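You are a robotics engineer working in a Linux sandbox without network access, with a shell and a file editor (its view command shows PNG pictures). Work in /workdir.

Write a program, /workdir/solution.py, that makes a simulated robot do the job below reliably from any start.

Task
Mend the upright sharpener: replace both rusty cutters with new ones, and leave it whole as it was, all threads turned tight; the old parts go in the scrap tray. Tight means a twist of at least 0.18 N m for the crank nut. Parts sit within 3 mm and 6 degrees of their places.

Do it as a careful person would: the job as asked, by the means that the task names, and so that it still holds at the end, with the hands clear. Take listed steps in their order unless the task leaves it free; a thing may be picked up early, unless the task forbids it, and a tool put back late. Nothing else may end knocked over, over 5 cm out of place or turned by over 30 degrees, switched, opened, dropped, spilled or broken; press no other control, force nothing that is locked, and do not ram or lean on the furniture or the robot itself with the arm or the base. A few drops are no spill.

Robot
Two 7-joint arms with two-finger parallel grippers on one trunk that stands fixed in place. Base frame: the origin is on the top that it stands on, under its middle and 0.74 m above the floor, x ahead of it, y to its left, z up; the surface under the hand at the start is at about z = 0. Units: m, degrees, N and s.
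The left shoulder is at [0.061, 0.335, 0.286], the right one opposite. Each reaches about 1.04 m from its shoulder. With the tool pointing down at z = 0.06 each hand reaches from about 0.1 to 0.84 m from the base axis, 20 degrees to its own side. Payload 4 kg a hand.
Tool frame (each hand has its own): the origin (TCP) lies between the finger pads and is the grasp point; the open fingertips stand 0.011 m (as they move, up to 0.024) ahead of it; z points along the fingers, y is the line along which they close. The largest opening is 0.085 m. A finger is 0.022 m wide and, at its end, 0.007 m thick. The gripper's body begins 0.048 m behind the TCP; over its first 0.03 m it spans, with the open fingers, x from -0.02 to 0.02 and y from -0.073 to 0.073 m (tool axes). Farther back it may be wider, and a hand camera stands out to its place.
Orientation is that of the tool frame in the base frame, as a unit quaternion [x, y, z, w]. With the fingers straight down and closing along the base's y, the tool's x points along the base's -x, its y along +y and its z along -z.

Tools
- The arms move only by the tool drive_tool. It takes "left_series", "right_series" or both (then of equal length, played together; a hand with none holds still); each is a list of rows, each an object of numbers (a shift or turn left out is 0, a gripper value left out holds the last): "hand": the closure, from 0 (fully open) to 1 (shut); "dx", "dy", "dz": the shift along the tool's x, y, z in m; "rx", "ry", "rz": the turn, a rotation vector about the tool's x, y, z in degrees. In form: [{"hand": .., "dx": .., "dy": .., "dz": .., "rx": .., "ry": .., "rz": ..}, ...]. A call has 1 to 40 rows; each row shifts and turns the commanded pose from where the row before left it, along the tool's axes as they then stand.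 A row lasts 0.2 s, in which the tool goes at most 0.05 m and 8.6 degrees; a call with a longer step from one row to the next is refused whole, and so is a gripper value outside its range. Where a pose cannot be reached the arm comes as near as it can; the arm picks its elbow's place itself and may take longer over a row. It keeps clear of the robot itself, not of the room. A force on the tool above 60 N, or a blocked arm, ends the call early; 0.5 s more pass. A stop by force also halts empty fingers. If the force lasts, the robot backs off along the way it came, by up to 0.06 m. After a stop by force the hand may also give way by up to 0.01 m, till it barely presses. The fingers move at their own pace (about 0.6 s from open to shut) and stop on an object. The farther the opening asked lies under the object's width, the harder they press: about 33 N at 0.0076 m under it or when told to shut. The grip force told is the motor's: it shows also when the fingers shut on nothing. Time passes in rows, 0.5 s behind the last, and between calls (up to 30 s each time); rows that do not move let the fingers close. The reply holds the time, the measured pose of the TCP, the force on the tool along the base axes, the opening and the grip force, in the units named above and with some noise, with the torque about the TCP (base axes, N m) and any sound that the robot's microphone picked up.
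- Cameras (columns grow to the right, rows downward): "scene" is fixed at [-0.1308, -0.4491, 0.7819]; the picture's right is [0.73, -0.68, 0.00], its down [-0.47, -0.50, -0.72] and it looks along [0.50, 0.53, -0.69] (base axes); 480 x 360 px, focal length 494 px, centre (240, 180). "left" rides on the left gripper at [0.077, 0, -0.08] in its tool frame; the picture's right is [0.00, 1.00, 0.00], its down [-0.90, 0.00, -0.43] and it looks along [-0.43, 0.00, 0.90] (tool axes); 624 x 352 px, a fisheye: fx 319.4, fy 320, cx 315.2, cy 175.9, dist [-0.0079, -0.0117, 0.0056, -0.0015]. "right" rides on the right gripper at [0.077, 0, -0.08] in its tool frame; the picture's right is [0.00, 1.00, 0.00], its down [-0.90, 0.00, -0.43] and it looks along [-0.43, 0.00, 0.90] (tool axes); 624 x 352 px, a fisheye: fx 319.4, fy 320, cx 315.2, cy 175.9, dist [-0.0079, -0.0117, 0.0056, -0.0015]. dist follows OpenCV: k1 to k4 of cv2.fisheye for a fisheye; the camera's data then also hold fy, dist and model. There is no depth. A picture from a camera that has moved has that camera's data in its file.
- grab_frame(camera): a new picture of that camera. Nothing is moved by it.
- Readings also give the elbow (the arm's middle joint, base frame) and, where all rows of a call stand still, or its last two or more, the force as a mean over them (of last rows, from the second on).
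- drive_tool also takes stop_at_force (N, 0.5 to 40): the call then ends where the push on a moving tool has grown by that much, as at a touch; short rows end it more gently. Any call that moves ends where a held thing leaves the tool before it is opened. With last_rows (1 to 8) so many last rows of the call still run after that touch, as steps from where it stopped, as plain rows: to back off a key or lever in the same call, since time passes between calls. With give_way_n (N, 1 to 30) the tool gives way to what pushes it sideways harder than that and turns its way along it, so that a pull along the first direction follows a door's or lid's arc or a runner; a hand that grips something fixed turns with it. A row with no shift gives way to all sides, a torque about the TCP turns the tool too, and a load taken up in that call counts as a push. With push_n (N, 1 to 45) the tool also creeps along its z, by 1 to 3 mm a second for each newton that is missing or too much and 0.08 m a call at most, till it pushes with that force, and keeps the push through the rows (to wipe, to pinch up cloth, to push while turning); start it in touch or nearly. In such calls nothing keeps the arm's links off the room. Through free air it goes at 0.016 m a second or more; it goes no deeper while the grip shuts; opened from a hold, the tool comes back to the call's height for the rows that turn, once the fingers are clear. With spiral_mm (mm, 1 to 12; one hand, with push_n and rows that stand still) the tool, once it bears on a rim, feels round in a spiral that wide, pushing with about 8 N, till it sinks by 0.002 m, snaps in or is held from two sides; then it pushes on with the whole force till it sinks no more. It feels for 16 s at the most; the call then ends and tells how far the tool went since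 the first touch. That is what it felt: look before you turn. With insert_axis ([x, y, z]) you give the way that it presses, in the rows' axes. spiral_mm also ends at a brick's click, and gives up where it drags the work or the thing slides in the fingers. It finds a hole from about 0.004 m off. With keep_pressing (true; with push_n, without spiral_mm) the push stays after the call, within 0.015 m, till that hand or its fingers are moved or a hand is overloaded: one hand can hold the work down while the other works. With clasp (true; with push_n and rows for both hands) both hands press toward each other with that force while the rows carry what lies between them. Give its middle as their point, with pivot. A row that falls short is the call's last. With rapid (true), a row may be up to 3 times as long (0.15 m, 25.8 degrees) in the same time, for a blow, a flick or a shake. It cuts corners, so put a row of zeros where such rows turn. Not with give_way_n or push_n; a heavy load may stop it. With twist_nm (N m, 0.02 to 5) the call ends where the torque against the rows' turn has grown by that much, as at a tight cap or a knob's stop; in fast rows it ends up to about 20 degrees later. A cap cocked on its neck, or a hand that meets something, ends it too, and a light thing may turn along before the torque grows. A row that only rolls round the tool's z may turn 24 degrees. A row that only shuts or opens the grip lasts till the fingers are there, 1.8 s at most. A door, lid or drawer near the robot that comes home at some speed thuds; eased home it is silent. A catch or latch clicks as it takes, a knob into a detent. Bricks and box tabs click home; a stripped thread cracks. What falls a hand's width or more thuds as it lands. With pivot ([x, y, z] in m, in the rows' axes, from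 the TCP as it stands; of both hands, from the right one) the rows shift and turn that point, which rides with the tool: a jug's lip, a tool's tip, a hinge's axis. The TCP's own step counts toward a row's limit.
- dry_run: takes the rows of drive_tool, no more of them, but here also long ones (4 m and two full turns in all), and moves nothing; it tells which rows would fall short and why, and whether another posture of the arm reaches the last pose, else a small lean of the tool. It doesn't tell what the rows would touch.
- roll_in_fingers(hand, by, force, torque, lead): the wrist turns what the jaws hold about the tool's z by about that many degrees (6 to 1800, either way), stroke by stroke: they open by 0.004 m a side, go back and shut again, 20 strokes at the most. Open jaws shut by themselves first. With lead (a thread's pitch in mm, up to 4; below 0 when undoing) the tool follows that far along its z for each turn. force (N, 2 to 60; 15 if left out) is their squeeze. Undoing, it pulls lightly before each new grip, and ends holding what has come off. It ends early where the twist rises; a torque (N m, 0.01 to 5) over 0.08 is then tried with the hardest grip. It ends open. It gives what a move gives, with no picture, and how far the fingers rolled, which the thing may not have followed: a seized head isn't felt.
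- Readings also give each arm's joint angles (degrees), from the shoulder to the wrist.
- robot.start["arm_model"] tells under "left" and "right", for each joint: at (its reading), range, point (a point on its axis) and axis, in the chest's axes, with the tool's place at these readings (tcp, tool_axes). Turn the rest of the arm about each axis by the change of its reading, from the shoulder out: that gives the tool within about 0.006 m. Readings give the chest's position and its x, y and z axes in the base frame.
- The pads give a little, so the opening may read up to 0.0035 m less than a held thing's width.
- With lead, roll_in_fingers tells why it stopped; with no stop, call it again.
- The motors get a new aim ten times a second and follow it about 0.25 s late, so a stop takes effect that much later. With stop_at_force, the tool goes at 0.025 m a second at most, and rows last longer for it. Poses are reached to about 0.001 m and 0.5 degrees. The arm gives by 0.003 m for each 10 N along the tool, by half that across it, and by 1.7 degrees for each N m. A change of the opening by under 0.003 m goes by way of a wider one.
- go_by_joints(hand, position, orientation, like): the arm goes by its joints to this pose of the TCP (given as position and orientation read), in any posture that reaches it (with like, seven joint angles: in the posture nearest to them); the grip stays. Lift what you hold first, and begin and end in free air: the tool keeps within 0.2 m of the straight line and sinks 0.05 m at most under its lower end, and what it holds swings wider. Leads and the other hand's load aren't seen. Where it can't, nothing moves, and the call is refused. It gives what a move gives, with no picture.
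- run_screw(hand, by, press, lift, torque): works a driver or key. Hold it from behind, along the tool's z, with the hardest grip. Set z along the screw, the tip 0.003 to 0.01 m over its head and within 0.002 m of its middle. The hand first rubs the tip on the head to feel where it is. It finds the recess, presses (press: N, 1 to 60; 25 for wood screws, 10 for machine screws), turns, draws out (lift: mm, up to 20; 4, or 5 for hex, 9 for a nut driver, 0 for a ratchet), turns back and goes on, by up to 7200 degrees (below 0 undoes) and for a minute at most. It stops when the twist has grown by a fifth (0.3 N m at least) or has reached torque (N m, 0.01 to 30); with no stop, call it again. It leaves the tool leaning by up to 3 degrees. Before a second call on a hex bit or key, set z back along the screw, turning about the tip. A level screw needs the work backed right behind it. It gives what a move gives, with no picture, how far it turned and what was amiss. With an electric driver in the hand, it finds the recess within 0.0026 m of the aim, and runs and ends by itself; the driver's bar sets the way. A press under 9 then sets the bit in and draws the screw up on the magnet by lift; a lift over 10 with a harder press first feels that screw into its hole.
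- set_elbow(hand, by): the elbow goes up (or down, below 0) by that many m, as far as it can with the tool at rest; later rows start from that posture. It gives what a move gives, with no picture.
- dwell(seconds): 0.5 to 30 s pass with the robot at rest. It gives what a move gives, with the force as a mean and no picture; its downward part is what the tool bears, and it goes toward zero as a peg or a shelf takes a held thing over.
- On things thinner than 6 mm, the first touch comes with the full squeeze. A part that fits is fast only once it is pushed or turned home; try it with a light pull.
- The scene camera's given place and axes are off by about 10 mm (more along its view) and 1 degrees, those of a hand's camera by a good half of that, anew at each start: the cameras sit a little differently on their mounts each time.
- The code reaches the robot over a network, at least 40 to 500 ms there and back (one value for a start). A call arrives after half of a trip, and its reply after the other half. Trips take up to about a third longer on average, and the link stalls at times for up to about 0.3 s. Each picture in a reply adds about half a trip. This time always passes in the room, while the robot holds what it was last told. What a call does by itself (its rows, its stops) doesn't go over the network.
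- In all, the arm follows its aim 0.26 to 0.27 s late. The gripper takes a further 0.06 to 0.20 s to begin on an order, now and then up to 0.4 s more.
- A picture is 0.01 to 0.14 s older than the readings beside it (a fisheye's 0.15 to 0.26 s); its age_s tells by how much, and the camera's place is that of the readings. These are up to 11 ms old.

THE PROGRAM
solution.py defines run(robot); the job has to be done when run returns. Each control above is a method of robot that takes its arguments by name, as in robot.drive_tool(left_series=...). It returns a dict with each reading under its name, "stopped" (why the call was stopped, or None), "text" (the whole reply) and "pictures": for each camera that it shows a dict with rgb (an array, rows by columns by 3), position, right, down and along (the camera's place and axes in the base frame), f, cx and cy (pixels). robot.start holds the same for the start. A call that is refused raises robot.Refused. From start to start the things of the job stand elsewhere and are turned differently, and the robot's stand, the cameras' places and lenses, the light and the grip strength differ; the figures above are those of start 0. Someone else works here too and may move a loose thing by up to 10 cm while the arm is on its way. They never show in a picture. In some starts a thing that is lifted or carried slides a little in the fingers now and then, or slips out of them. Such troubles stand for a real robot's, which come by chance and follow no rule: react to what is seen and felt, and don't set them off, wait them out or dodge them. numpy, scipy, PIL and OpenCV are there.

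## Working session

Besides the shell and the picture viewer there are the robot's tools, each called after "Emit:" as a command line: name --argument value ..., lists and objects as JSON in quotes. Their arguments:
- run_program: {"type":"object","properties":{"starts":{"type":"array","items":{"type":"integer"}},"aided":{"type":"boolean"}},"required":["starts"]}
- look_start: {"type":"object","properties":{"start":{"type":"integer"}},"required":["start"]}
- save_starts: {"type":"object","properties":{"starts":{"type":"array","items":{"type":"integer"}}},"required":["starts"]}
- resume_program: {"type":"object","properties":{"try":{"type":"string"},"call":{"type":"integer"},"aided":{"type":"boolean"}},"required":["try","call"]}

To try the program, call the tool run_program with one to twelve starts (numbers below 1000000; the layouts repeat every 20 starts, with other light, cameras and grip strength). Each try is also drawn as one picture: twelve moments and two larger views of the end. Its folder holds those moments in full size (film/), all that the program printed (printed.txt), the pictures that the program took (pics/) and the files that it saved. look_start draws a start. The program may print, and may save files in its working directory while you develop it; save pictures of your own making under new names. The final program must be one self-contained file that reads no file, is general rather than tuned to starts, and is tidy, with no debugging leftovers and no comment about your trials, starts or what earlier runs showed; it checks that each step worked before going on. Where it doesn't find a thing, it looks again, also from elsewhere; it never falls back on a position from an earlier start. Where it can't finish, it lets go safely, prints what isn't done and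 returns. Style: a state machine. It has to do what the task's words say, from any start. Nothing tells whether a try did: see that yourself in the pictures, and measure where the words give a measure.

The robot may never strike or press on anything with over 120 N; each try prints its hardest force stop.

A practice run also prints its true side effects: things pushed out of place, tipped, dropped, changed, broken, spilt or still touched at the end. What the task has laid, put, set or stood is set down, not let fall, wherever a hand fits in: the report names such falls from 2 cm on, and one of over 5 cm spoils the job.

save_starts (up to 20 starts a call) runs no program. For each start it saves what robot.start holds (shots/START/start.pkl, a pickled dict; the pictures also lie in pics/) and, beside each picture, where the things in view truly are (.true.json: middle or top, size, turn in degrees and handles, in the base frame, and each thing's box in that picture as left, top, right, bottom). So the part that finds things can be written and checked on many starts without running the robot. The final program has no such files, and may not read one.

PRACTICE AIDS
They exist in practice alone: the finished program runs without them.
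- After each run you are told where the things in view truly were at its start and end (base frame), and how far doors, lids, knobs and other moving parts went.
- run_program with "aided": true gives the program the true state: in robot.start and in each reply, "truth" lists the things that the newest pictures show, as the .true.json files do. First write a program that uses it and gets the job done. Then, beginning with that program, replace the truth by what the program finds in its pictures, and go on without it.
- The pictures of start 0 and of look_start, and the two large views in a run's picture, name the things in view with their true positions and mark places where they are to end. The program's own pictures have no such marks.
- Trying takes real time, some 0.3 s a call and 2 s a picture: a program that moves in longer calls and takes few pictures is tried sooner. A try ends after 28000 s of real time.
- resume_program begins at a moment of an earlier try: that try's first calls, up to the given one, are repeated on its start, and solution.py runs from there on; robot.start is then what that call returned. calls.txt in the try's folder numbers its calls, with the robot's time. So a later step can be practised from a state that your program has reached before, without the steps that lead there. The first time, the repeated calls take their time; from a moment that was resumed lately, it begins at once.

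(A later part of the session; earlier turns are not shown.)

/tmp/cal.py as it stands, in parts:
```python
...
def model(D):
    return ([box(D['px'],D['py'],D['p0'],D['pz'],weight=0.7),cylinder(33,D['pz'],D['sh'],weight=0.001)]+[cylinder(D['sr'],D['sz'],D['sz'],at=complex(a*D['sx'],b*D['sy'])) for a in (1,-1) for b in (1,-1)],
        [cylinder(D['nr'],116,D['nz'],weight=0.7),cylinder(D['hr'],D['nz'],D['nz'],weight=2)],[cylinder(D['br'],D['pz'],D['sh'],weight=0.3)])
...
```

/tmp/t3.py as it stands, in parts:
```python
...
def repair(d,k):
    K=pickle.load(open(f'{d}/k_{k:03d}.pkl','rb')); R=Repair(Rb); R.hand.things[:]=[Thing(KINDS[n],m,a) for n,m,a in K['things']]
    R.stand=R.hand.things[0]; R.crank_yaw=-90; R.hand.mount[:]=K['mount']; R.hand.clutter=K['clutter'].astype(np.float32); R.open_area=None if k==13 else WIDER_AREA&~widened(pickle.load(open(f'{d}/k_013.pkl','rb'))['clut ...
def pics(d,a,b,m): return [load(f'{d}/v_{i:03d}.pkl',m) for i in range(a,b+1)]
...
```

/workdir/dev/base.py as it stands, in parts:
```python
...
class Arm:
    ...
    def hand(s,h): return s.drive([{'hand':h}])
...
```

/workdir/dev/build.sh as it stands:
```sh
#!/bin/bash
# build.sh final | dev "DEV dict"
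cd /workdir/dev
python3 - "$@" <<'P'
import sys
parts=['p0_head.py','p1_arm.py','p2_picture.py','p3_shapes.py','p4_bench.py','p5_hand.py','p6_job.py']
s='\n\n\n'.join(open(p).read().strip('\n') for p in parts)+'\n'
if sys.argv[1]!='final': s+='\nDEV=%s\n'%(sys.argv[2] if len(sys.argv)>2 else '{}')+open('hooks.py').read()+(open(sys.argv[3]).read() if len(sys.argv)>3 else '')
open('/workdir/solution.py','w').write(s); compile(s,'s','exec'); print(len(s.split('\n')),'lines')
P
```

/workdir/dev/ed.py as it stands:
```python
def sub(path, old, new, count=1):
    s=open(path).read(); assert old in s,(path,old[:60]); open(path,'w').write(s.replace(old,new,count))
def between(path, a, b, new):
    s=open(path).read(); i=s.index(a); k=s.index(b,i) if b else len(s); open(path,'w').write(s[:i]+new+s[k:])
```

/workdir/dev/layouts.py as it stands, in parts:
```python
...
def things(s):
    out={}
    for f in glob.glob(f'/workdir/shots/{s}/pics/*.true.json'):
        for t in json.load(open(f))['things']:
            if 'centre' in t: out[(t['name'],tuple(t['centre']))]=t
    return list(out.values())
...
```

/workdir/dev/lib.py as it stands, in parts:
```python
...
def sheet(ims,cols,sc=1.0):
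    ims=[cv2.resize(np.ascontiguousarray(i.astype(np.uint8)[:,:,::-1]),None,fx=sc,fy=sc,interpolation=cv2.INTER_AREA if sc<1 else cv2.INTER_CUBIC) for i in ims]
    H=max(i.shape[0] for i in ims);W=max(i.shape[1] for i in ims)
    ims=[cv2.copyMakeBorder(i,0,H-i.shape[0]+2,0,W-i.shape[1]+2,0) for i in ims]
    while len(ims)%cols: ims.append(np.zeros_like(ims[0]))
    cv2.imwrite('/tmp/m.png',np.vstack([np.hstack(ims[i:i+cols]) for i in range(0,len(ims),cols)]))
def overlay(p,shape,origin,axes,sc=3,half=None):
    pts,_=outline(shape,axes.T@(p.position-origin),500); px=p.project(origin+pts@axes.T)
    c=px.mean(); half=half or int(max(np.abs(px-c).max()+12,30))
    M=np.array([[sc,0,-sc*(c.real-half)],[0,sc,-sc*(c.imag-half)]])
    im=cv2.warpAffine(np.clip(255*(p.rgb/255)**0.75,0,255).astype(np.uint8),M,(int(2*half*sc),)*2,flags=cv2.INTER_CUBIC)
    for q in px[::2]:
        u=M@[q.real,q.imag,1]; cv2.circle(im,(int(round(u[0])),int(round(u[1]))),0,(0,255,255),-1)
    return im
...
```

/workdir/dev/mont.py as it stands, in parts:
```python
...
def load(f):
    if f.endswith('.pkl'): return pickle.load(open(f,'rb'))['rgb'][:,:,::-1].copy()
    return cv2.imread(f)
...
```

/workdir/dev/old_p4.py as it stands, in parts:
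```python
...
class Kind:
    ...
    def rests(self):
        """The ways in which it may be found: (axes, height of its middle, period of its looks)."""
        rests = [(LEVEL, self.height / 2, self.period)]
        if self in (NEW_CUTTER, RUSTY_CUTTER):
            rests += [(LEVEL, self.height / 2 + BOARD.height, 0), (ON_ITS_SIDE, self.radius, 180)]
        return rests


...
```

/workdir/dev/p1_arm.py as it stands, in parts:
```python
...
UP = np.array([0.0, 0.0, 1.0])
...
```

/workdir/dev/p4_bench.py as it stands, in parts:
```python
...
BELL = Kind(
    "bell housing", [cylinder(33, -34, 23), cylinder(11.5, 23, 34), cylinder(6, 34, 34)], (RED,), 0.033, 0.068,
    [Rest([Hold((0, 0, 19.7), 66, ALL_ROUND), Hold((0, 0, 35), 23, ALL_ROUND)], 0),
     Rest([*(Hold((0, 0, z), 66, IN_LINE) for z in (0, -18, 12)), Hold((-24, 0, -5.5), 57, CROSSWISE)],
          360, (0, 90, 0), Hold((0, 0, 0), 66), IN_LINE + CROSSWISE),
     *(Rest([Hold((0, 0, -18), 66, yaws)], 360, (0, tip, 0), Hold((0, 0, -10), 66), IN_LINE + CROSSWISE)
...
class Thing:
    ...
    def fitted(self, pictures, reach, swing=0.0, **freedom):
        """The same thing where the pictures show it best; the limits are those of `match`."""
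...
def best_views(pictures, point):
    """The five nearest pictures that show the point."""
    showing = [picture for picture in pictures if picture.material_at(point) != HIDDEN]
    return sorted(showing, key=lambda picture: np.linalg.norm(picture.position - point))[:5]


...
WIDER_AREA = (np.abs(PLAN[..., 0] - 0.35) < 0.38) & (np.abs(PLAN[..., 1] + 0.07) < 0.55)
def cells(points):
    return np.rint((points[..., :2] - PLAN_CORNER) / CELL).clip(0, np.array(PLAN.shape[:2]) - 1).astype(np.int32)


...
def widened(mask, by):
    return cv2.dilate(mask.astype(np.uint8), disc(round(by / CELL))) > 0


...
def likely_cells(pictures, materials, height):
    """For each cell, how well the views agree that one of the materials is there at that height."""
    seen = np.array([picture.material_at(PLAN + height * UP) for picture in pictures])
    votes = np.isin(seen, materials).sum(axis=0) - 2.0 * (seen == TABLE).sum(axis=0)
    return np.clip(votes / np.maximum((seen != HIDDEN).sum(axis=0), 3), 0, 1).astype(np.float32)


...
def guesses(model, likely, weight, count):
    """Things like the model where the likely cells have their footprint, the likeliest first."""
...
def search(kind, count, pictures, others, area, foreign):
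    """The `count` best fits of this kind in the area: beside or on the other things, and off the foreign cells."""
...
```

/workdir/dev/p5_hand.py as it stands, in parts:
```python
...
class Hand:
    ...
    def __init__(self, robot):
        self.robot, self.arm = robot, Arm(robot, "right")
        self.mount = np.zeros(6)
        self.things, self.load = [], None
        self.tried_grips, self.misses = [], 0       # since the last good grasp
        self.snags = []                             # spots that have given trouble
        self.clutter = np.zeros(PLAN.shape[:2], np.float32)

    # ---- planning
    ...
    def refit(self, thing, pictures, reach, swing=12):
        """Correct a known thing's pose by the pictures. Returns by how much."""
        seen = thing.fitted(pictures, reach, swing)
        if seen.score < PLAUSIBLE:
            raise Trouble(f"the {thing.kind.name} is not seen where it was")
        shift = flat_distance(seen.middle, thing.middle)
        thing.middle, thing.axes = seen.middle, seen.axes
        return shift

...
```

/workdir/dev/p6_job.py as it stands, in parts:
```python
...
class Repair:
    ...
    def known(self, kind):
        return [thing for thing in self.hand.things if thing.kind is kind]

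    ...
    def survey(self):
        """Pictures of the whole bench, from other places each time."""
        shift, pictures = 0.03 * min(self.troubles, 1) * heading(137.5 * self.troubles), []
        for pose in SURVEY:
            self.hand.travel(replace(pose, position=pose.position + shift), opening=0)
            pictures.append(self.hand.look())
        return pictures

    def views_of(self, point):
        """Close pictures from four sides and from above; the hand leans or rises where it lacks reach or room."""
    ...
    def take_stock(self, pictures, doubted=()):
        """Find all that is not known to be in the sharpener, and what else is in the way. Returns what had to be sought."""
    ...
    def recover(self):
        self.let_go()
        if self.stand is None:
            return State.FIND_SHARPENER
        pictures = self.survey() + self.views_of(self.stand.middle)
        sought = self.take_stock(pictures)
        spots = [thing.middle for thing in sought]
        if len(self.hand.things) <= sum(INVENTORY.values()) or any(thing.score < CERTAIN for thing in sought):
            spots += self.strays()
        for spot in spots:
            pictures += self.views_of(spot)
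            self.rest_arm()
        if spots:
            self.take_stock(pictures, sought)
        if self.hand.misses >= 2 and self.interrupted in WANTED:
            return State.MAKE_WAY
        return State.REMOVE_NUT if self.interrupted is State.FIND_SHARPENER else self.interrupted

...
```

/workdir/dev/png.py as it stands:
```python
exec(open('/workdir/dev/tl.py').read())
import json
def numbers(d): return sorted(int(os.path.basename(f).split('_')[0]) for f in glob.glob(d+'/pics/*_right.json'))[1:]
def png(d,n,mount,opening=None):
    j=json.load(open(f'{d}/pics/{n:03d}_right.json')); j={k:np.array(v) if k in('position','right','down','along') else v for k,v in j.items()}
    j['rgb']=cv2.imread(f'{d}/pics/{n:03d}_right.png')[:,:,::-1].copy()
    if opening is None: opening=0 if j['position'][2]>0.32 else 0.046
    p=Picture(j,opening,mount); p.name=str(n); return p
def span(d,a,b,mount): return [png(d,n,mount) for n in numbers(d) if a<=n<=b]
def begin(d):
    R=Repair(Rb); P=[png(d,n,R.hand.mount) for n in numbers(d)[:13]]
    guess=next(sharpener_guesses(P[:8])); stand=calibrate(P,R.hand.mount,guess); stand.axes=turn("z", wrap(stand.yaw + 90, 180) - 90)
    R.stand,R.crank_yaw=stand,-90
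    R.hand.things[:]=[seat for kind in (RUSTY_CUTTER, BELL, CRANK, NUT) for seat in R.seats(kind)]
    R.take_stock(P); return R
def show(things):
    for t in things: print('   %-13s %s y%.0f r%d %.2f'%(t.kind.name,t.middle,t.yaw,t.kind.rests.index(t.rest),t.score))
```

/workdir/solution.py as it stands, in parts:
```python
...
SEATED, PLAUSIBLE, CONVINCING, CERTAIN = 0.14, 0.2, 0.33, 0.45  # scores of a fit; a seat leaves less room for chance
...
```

View /workdir/runs/037_start308/film.png

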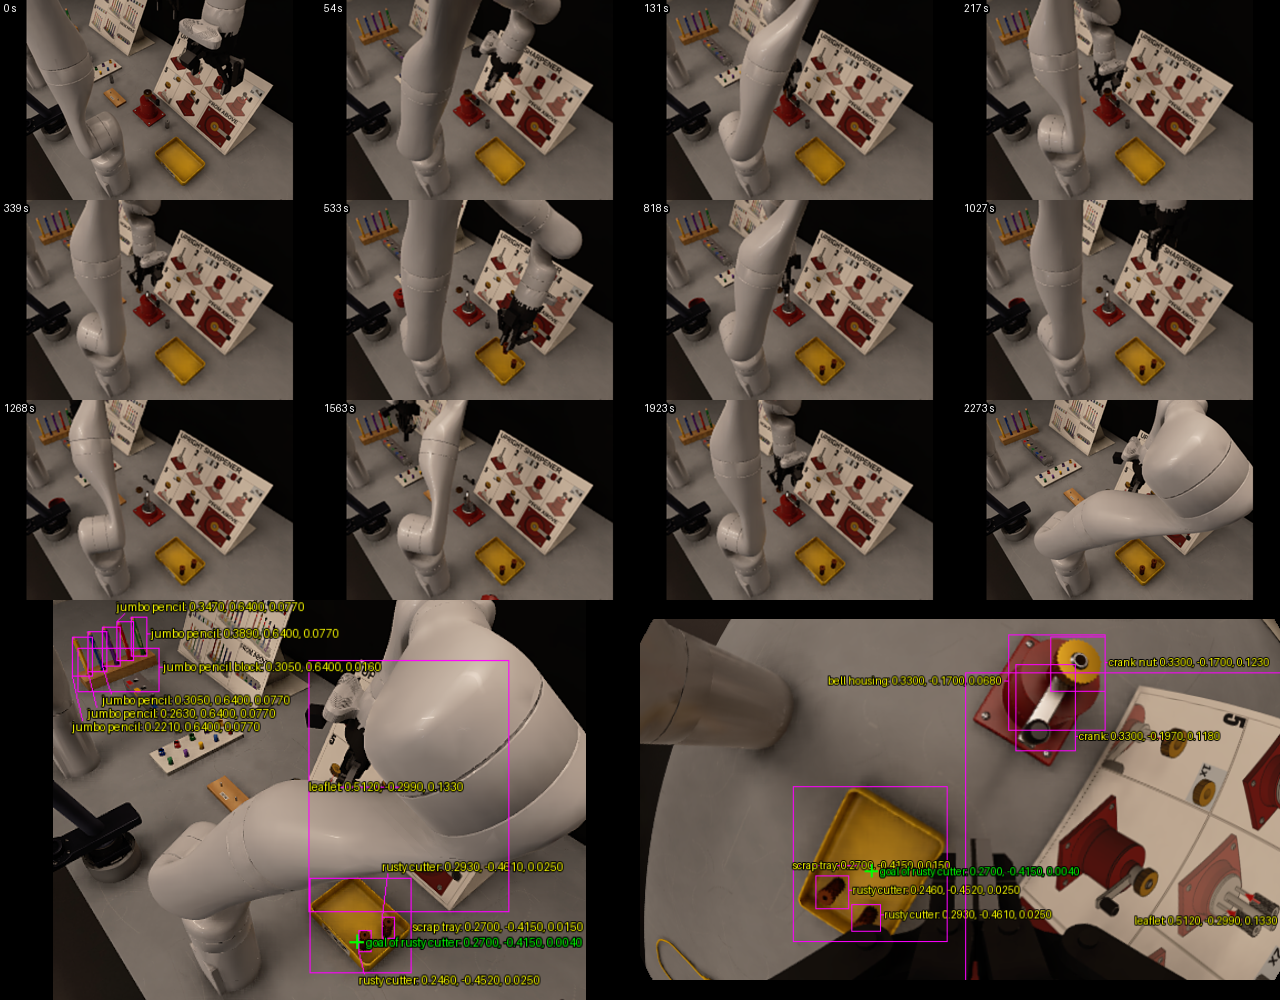

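```bash
cd /workdir/dev; ls ../runs/037_start308/k_*; grep -n -B6 -A3 'TROUBLE in grasp' ../runs/037_start308/log.txt | cut -c1-330; cat > /tmp/t52.py <<'P'
exec(open('png.py').read())
d='../runs/037_start308'; ks=sorted(int(f[-7:-4]) for f in glob.glob(d+'/k_*'))
R=repair('../runs/036_start308',900); H=R.hand; bell,=R.known(BELL); H.things.remove(bell)
true=Thing(BELL,np.array([0.0505,0.072,0.034]),BELL.rests[3].axes); false=Thing(BELL,np.array([0.0372,0.0845,0.034]),np.eye(3))
P=pics(d,1,ks[1]+1,H.mount); ims=[]
for Q in (P[:ks[0]],P[:-1],P):
    for t in (true,false):
        V=best_views(Q,t.middle); print([v.name for v in V]); show([t.fitted(V,.003)])
    t0=time.time(); show(search(BELL,1,Q,H.things,WIDER_AREA,R.foreign)); print(time.time()-t0)
    for rest in BELL.rests:
        depth = Thing(BELL, np.zeros(3), rest.axes).depth; model = Thing(BELL, depth * UP, rest.axes)
        likely = likely_cells(Q, BELL.materials, (1.7 * depth if model.upright else min(depth, BELL.radius)))
        raw=likely.copy(); likely*=~widened(R.foreign,.003)
        print('  guesses',[g.middle[:2] for g in guesses(model,likely,WIDER_AREA,3)])
    im=np.dstack([raw*255,R.foreign*90,raw*0]).astype(np.uint8); c=cells(true.middle); im[c[0],c[1]]=255; ims.append(cv2.resize(im[:90,210:320][::-1,::-1],None,fx=3,fy=3,interpolation=0))
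for t in (true,false): ims+=[cv2.resize(overlay(v,BELL.shape,t.middle,t.axes),(270,270)) for v in best_views(P,t.middle)]
sheet(ims[:3]+[ims[0]*0]*2+ims[3:],5)
P
python3 /tmp/t52.py
```

```text
../runs/037_start308/k_013.pkl
../runs/037_start308/k_017.pkl
../runs/037_start308/k_031.pkl
../runs/037_start308/k_045.pkl
../runs/037_start308/k_059.pkl
../runs/037_start308/k_073.pkl
../runs/037_start308/k_078.pkl
../runs/037_start308/k_098.pkl
../runs/037_start308/k_132.pkl
../runs/037_start308/k_137.pkl
../runs/037_start308/k_152.pkl
539-  #316 picture 85
540-  fit bell housing 0.81 [ 0.1308 -0.5141  0.033 ] y29.0 shift [-0.6  0.3]
541-  #317 [1505]  5r  [0.1299, -0.5185, 0.3029] y-240.4 p-22.0 F [-0.3, 0.0, -0.1] Tz -0.02 w 0.074 J [57, -4, 124, 110, 5, 90, 5]  
542-  #318 [1512]  30r  [0.1354, -0.5092, 0.1641] y28.8 p55.1 F [-0.6, 0.4, 0.5] Tz 0.01 w 0.0831 J [154, -32, 165, 134, 42, 71, -175]  
543-> grasp bell housing [ 0.1308 -0.5141  0.033 ] y29 L
544-  #319 [1514]  4r {'stop_at_force': 4.0} [0.1373, -0.5098, 0.1289] y29.0 p54.8 F [-0.6, 0.2, 0.4] Tz -0.05 w 0.0831 J [160, -38, 175, 134, 42, 63, -175]  right hand out of reach, approached as far as the arm can: row 2 (row 2: joint 3, 7 at its end (1 is at the shoulder); short by 0.03 m and 0.0 degrees)
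545:! TROUBLE in grasp the hand did not get through (out of reach)
546-! TROUBLE in roll_over the hand did not get through (out of reach)
547-! TROUBLE in fetch the hand did not get through (out of reach)
548-! TROUBLE in mount the hand did not get through (out of reach)
['012', '002']
   bell housing  [0.0531 0.0718 0.034 ] y0 r3 0.36
['012', '002']
   bell housing  [0.0379 0.0848 0.034 ] y0 r0 0.32
   bell housing  [0.0372 0.0845 0.034 ] y0 r0 0.39
8.29355263710022
  guesses [array([0.036, 0.087]), array([0.087, 0.045]), array([ 0.33 , -0.144])]
  guesses [array([ 0.33 , -0.138]), array([0.06 , 0.063]), array([0.009, 0.108])]
  guesses [array([ 0.33 , -0.141]), array([0.018, 0.102]), array([0.069, 0.06 ])]
  guesses [array([ 0.33 , -0.138]), array([0.063, 0.06 ]), array([0.   , 0.114])]
['012', '002', '015']
   bell housing  [0.0475 0.0765 0.034 ] y0 r3 0.37
['012', '002']
   bell housing  [0.0379 0.0848 0.034 ] y0 r0 0.32
   bell housing  [0.0372 0.0845 0.034 ] y0 r0 0.39
10.610216856002808
  guesses [array([0.084, 0.042]), array([0.036, 0.09 ]), array([ 0.33 , -0.144])]
  guesses [array([0.063, 0.075]), array([ 0.33 , -0.135]), array([0.006, 0.114])]
  guesses [array([0.054, 0.072]), array([0.003, 0.114]), array([ 0.33 , -0.141])]
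  guesses [array([0.063, 0.063]), array([ 0.33 , -0.135]), array([0.012, 0.111])]
['018', '012', '002', '015']
   bell housing  [0.0508 0.0726 0.034 ] y0 r3 0.43
['018', '012', '002']
   bell housing  [0.0369 0.0864 0.034 ] y0 r0 0.11
   bell housing  [0.0509 0.0726 0.034 ] y37 r3 0.45
10.380665063858032
  guesses [array([0.054, 0.075]), array([ 0.33 , -0.144])]
  guesses [array([0.054, 0.069]), array([ 0.33 , -0.135]), array([ 0.33 , -0.204])]
  guesses [array([0.051, 0.072]), array([ 0.33 , -0.141]), array([ 0.333, -0.207])]
  guesses [array([0.051, 0.075]), array([ 0.33 , -0.135]), array([ 0.33 , -0.204])]
```

View /tmp/m.png

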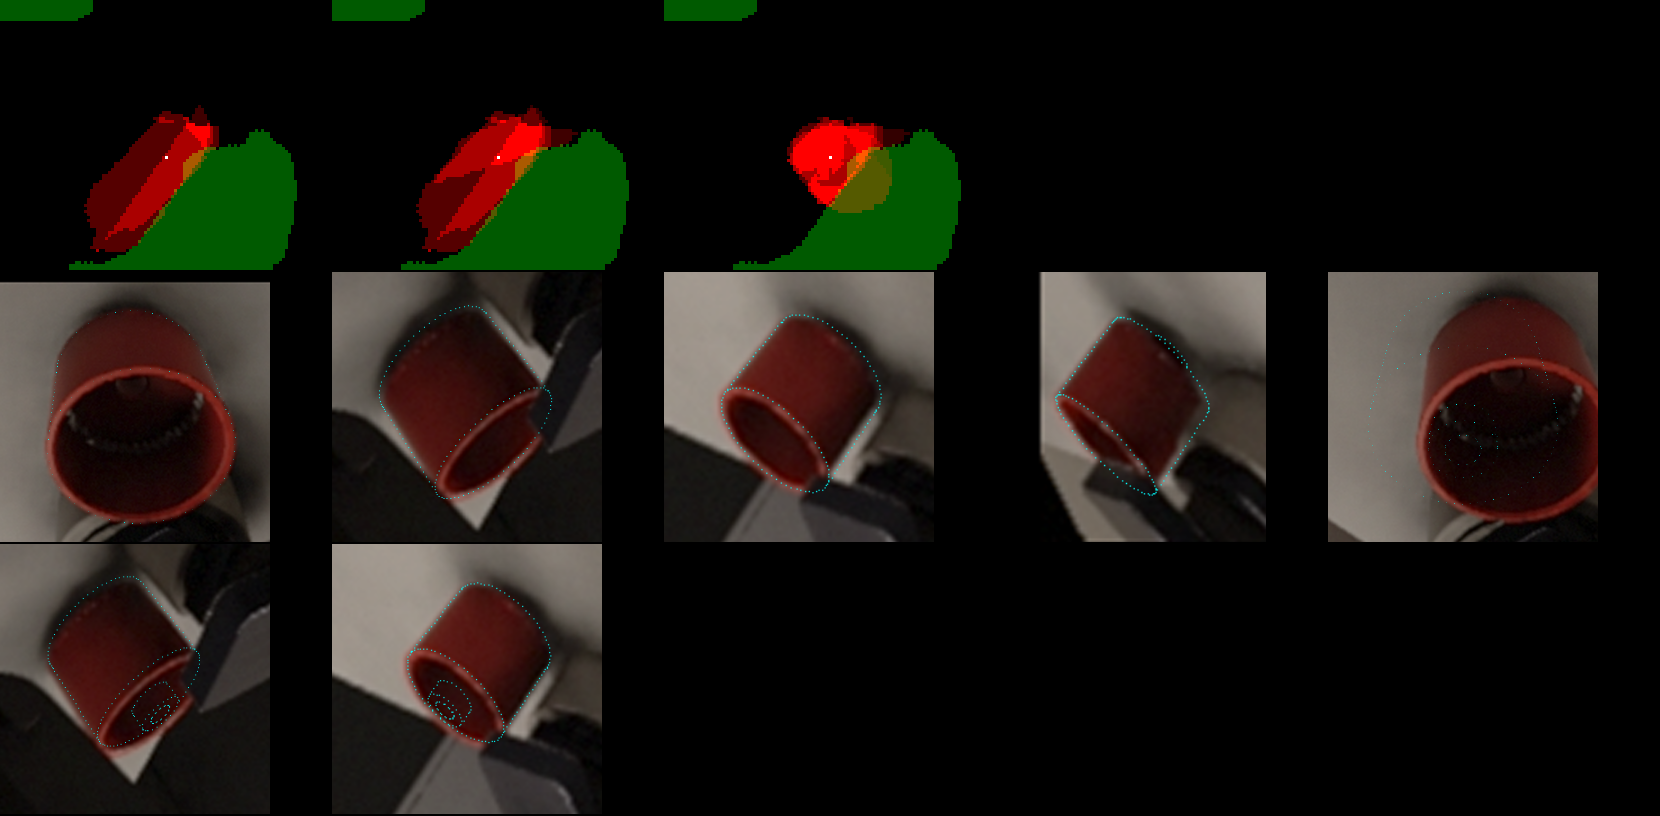

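```bash
cd /workdir/dev; python3 - <<'P'
exec(open('ed.py').read())
sub('p5_hand.py','''        self.snags = []                             # spots that have given trouble
''','''        self.snags = []                             # spots that have given trouble
        self.surprises = []                         # pictures that have just belied what was known
''')
sub('p5_hand.py','''        if seen.score < PLAUSIBLE:
            raise Trouble''','''        if seen.score < PLAUSIBLE:
            self.surprises = [] if self.load else pictures[-1:]
            raise Trouble''')
sub('p6_job.py','''        pictures = self.survey() + self.views_of(self.stand.middle)
        sought''','''        pictures, self.hand.surprises = self.hand.surprises, []
        pictures += self.survey() + self.views_of(self.stand.middle)
        sought''')
P
cat > /tmp/t53.py <<'P'
exec(open('png.py').read())
d='../runs/037_start308'
for k0,k1 in ((17,31),(31,45),(45,59)):
    R=repair(d,k0); R.foreign=pickle.load(open('../runs/036_start308/k_013.pkl','rb'))['clutter']>0
    show(R.take_stock(pics(d,k0+1,k1,R.hand.mount))); print(len(R.hand.things))
P
python3 /tmp/t53.py; ./build.sh final; python3 -m pyflakes ../solution.py 2>&1 | head; awk 'length>130' ../solution.py | wc -l; cp ../solution.py old/final_3.py; mkdir -p old/src_final_3; cp p[0-6]_*.py old/src_final_3/
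```

```text
   bell housing  [0.0508 0.0726 0.034 ] y171 r3 0.46
10
   bell housing  [0.0508 0.0731 0.034 ] y-138 r3 0.51
10
   bell housing  [0.0512 0.0728 0.034 ] y-141 r3 0.50
10
1823 lines
python3.13: No module named pyflakes
0
```

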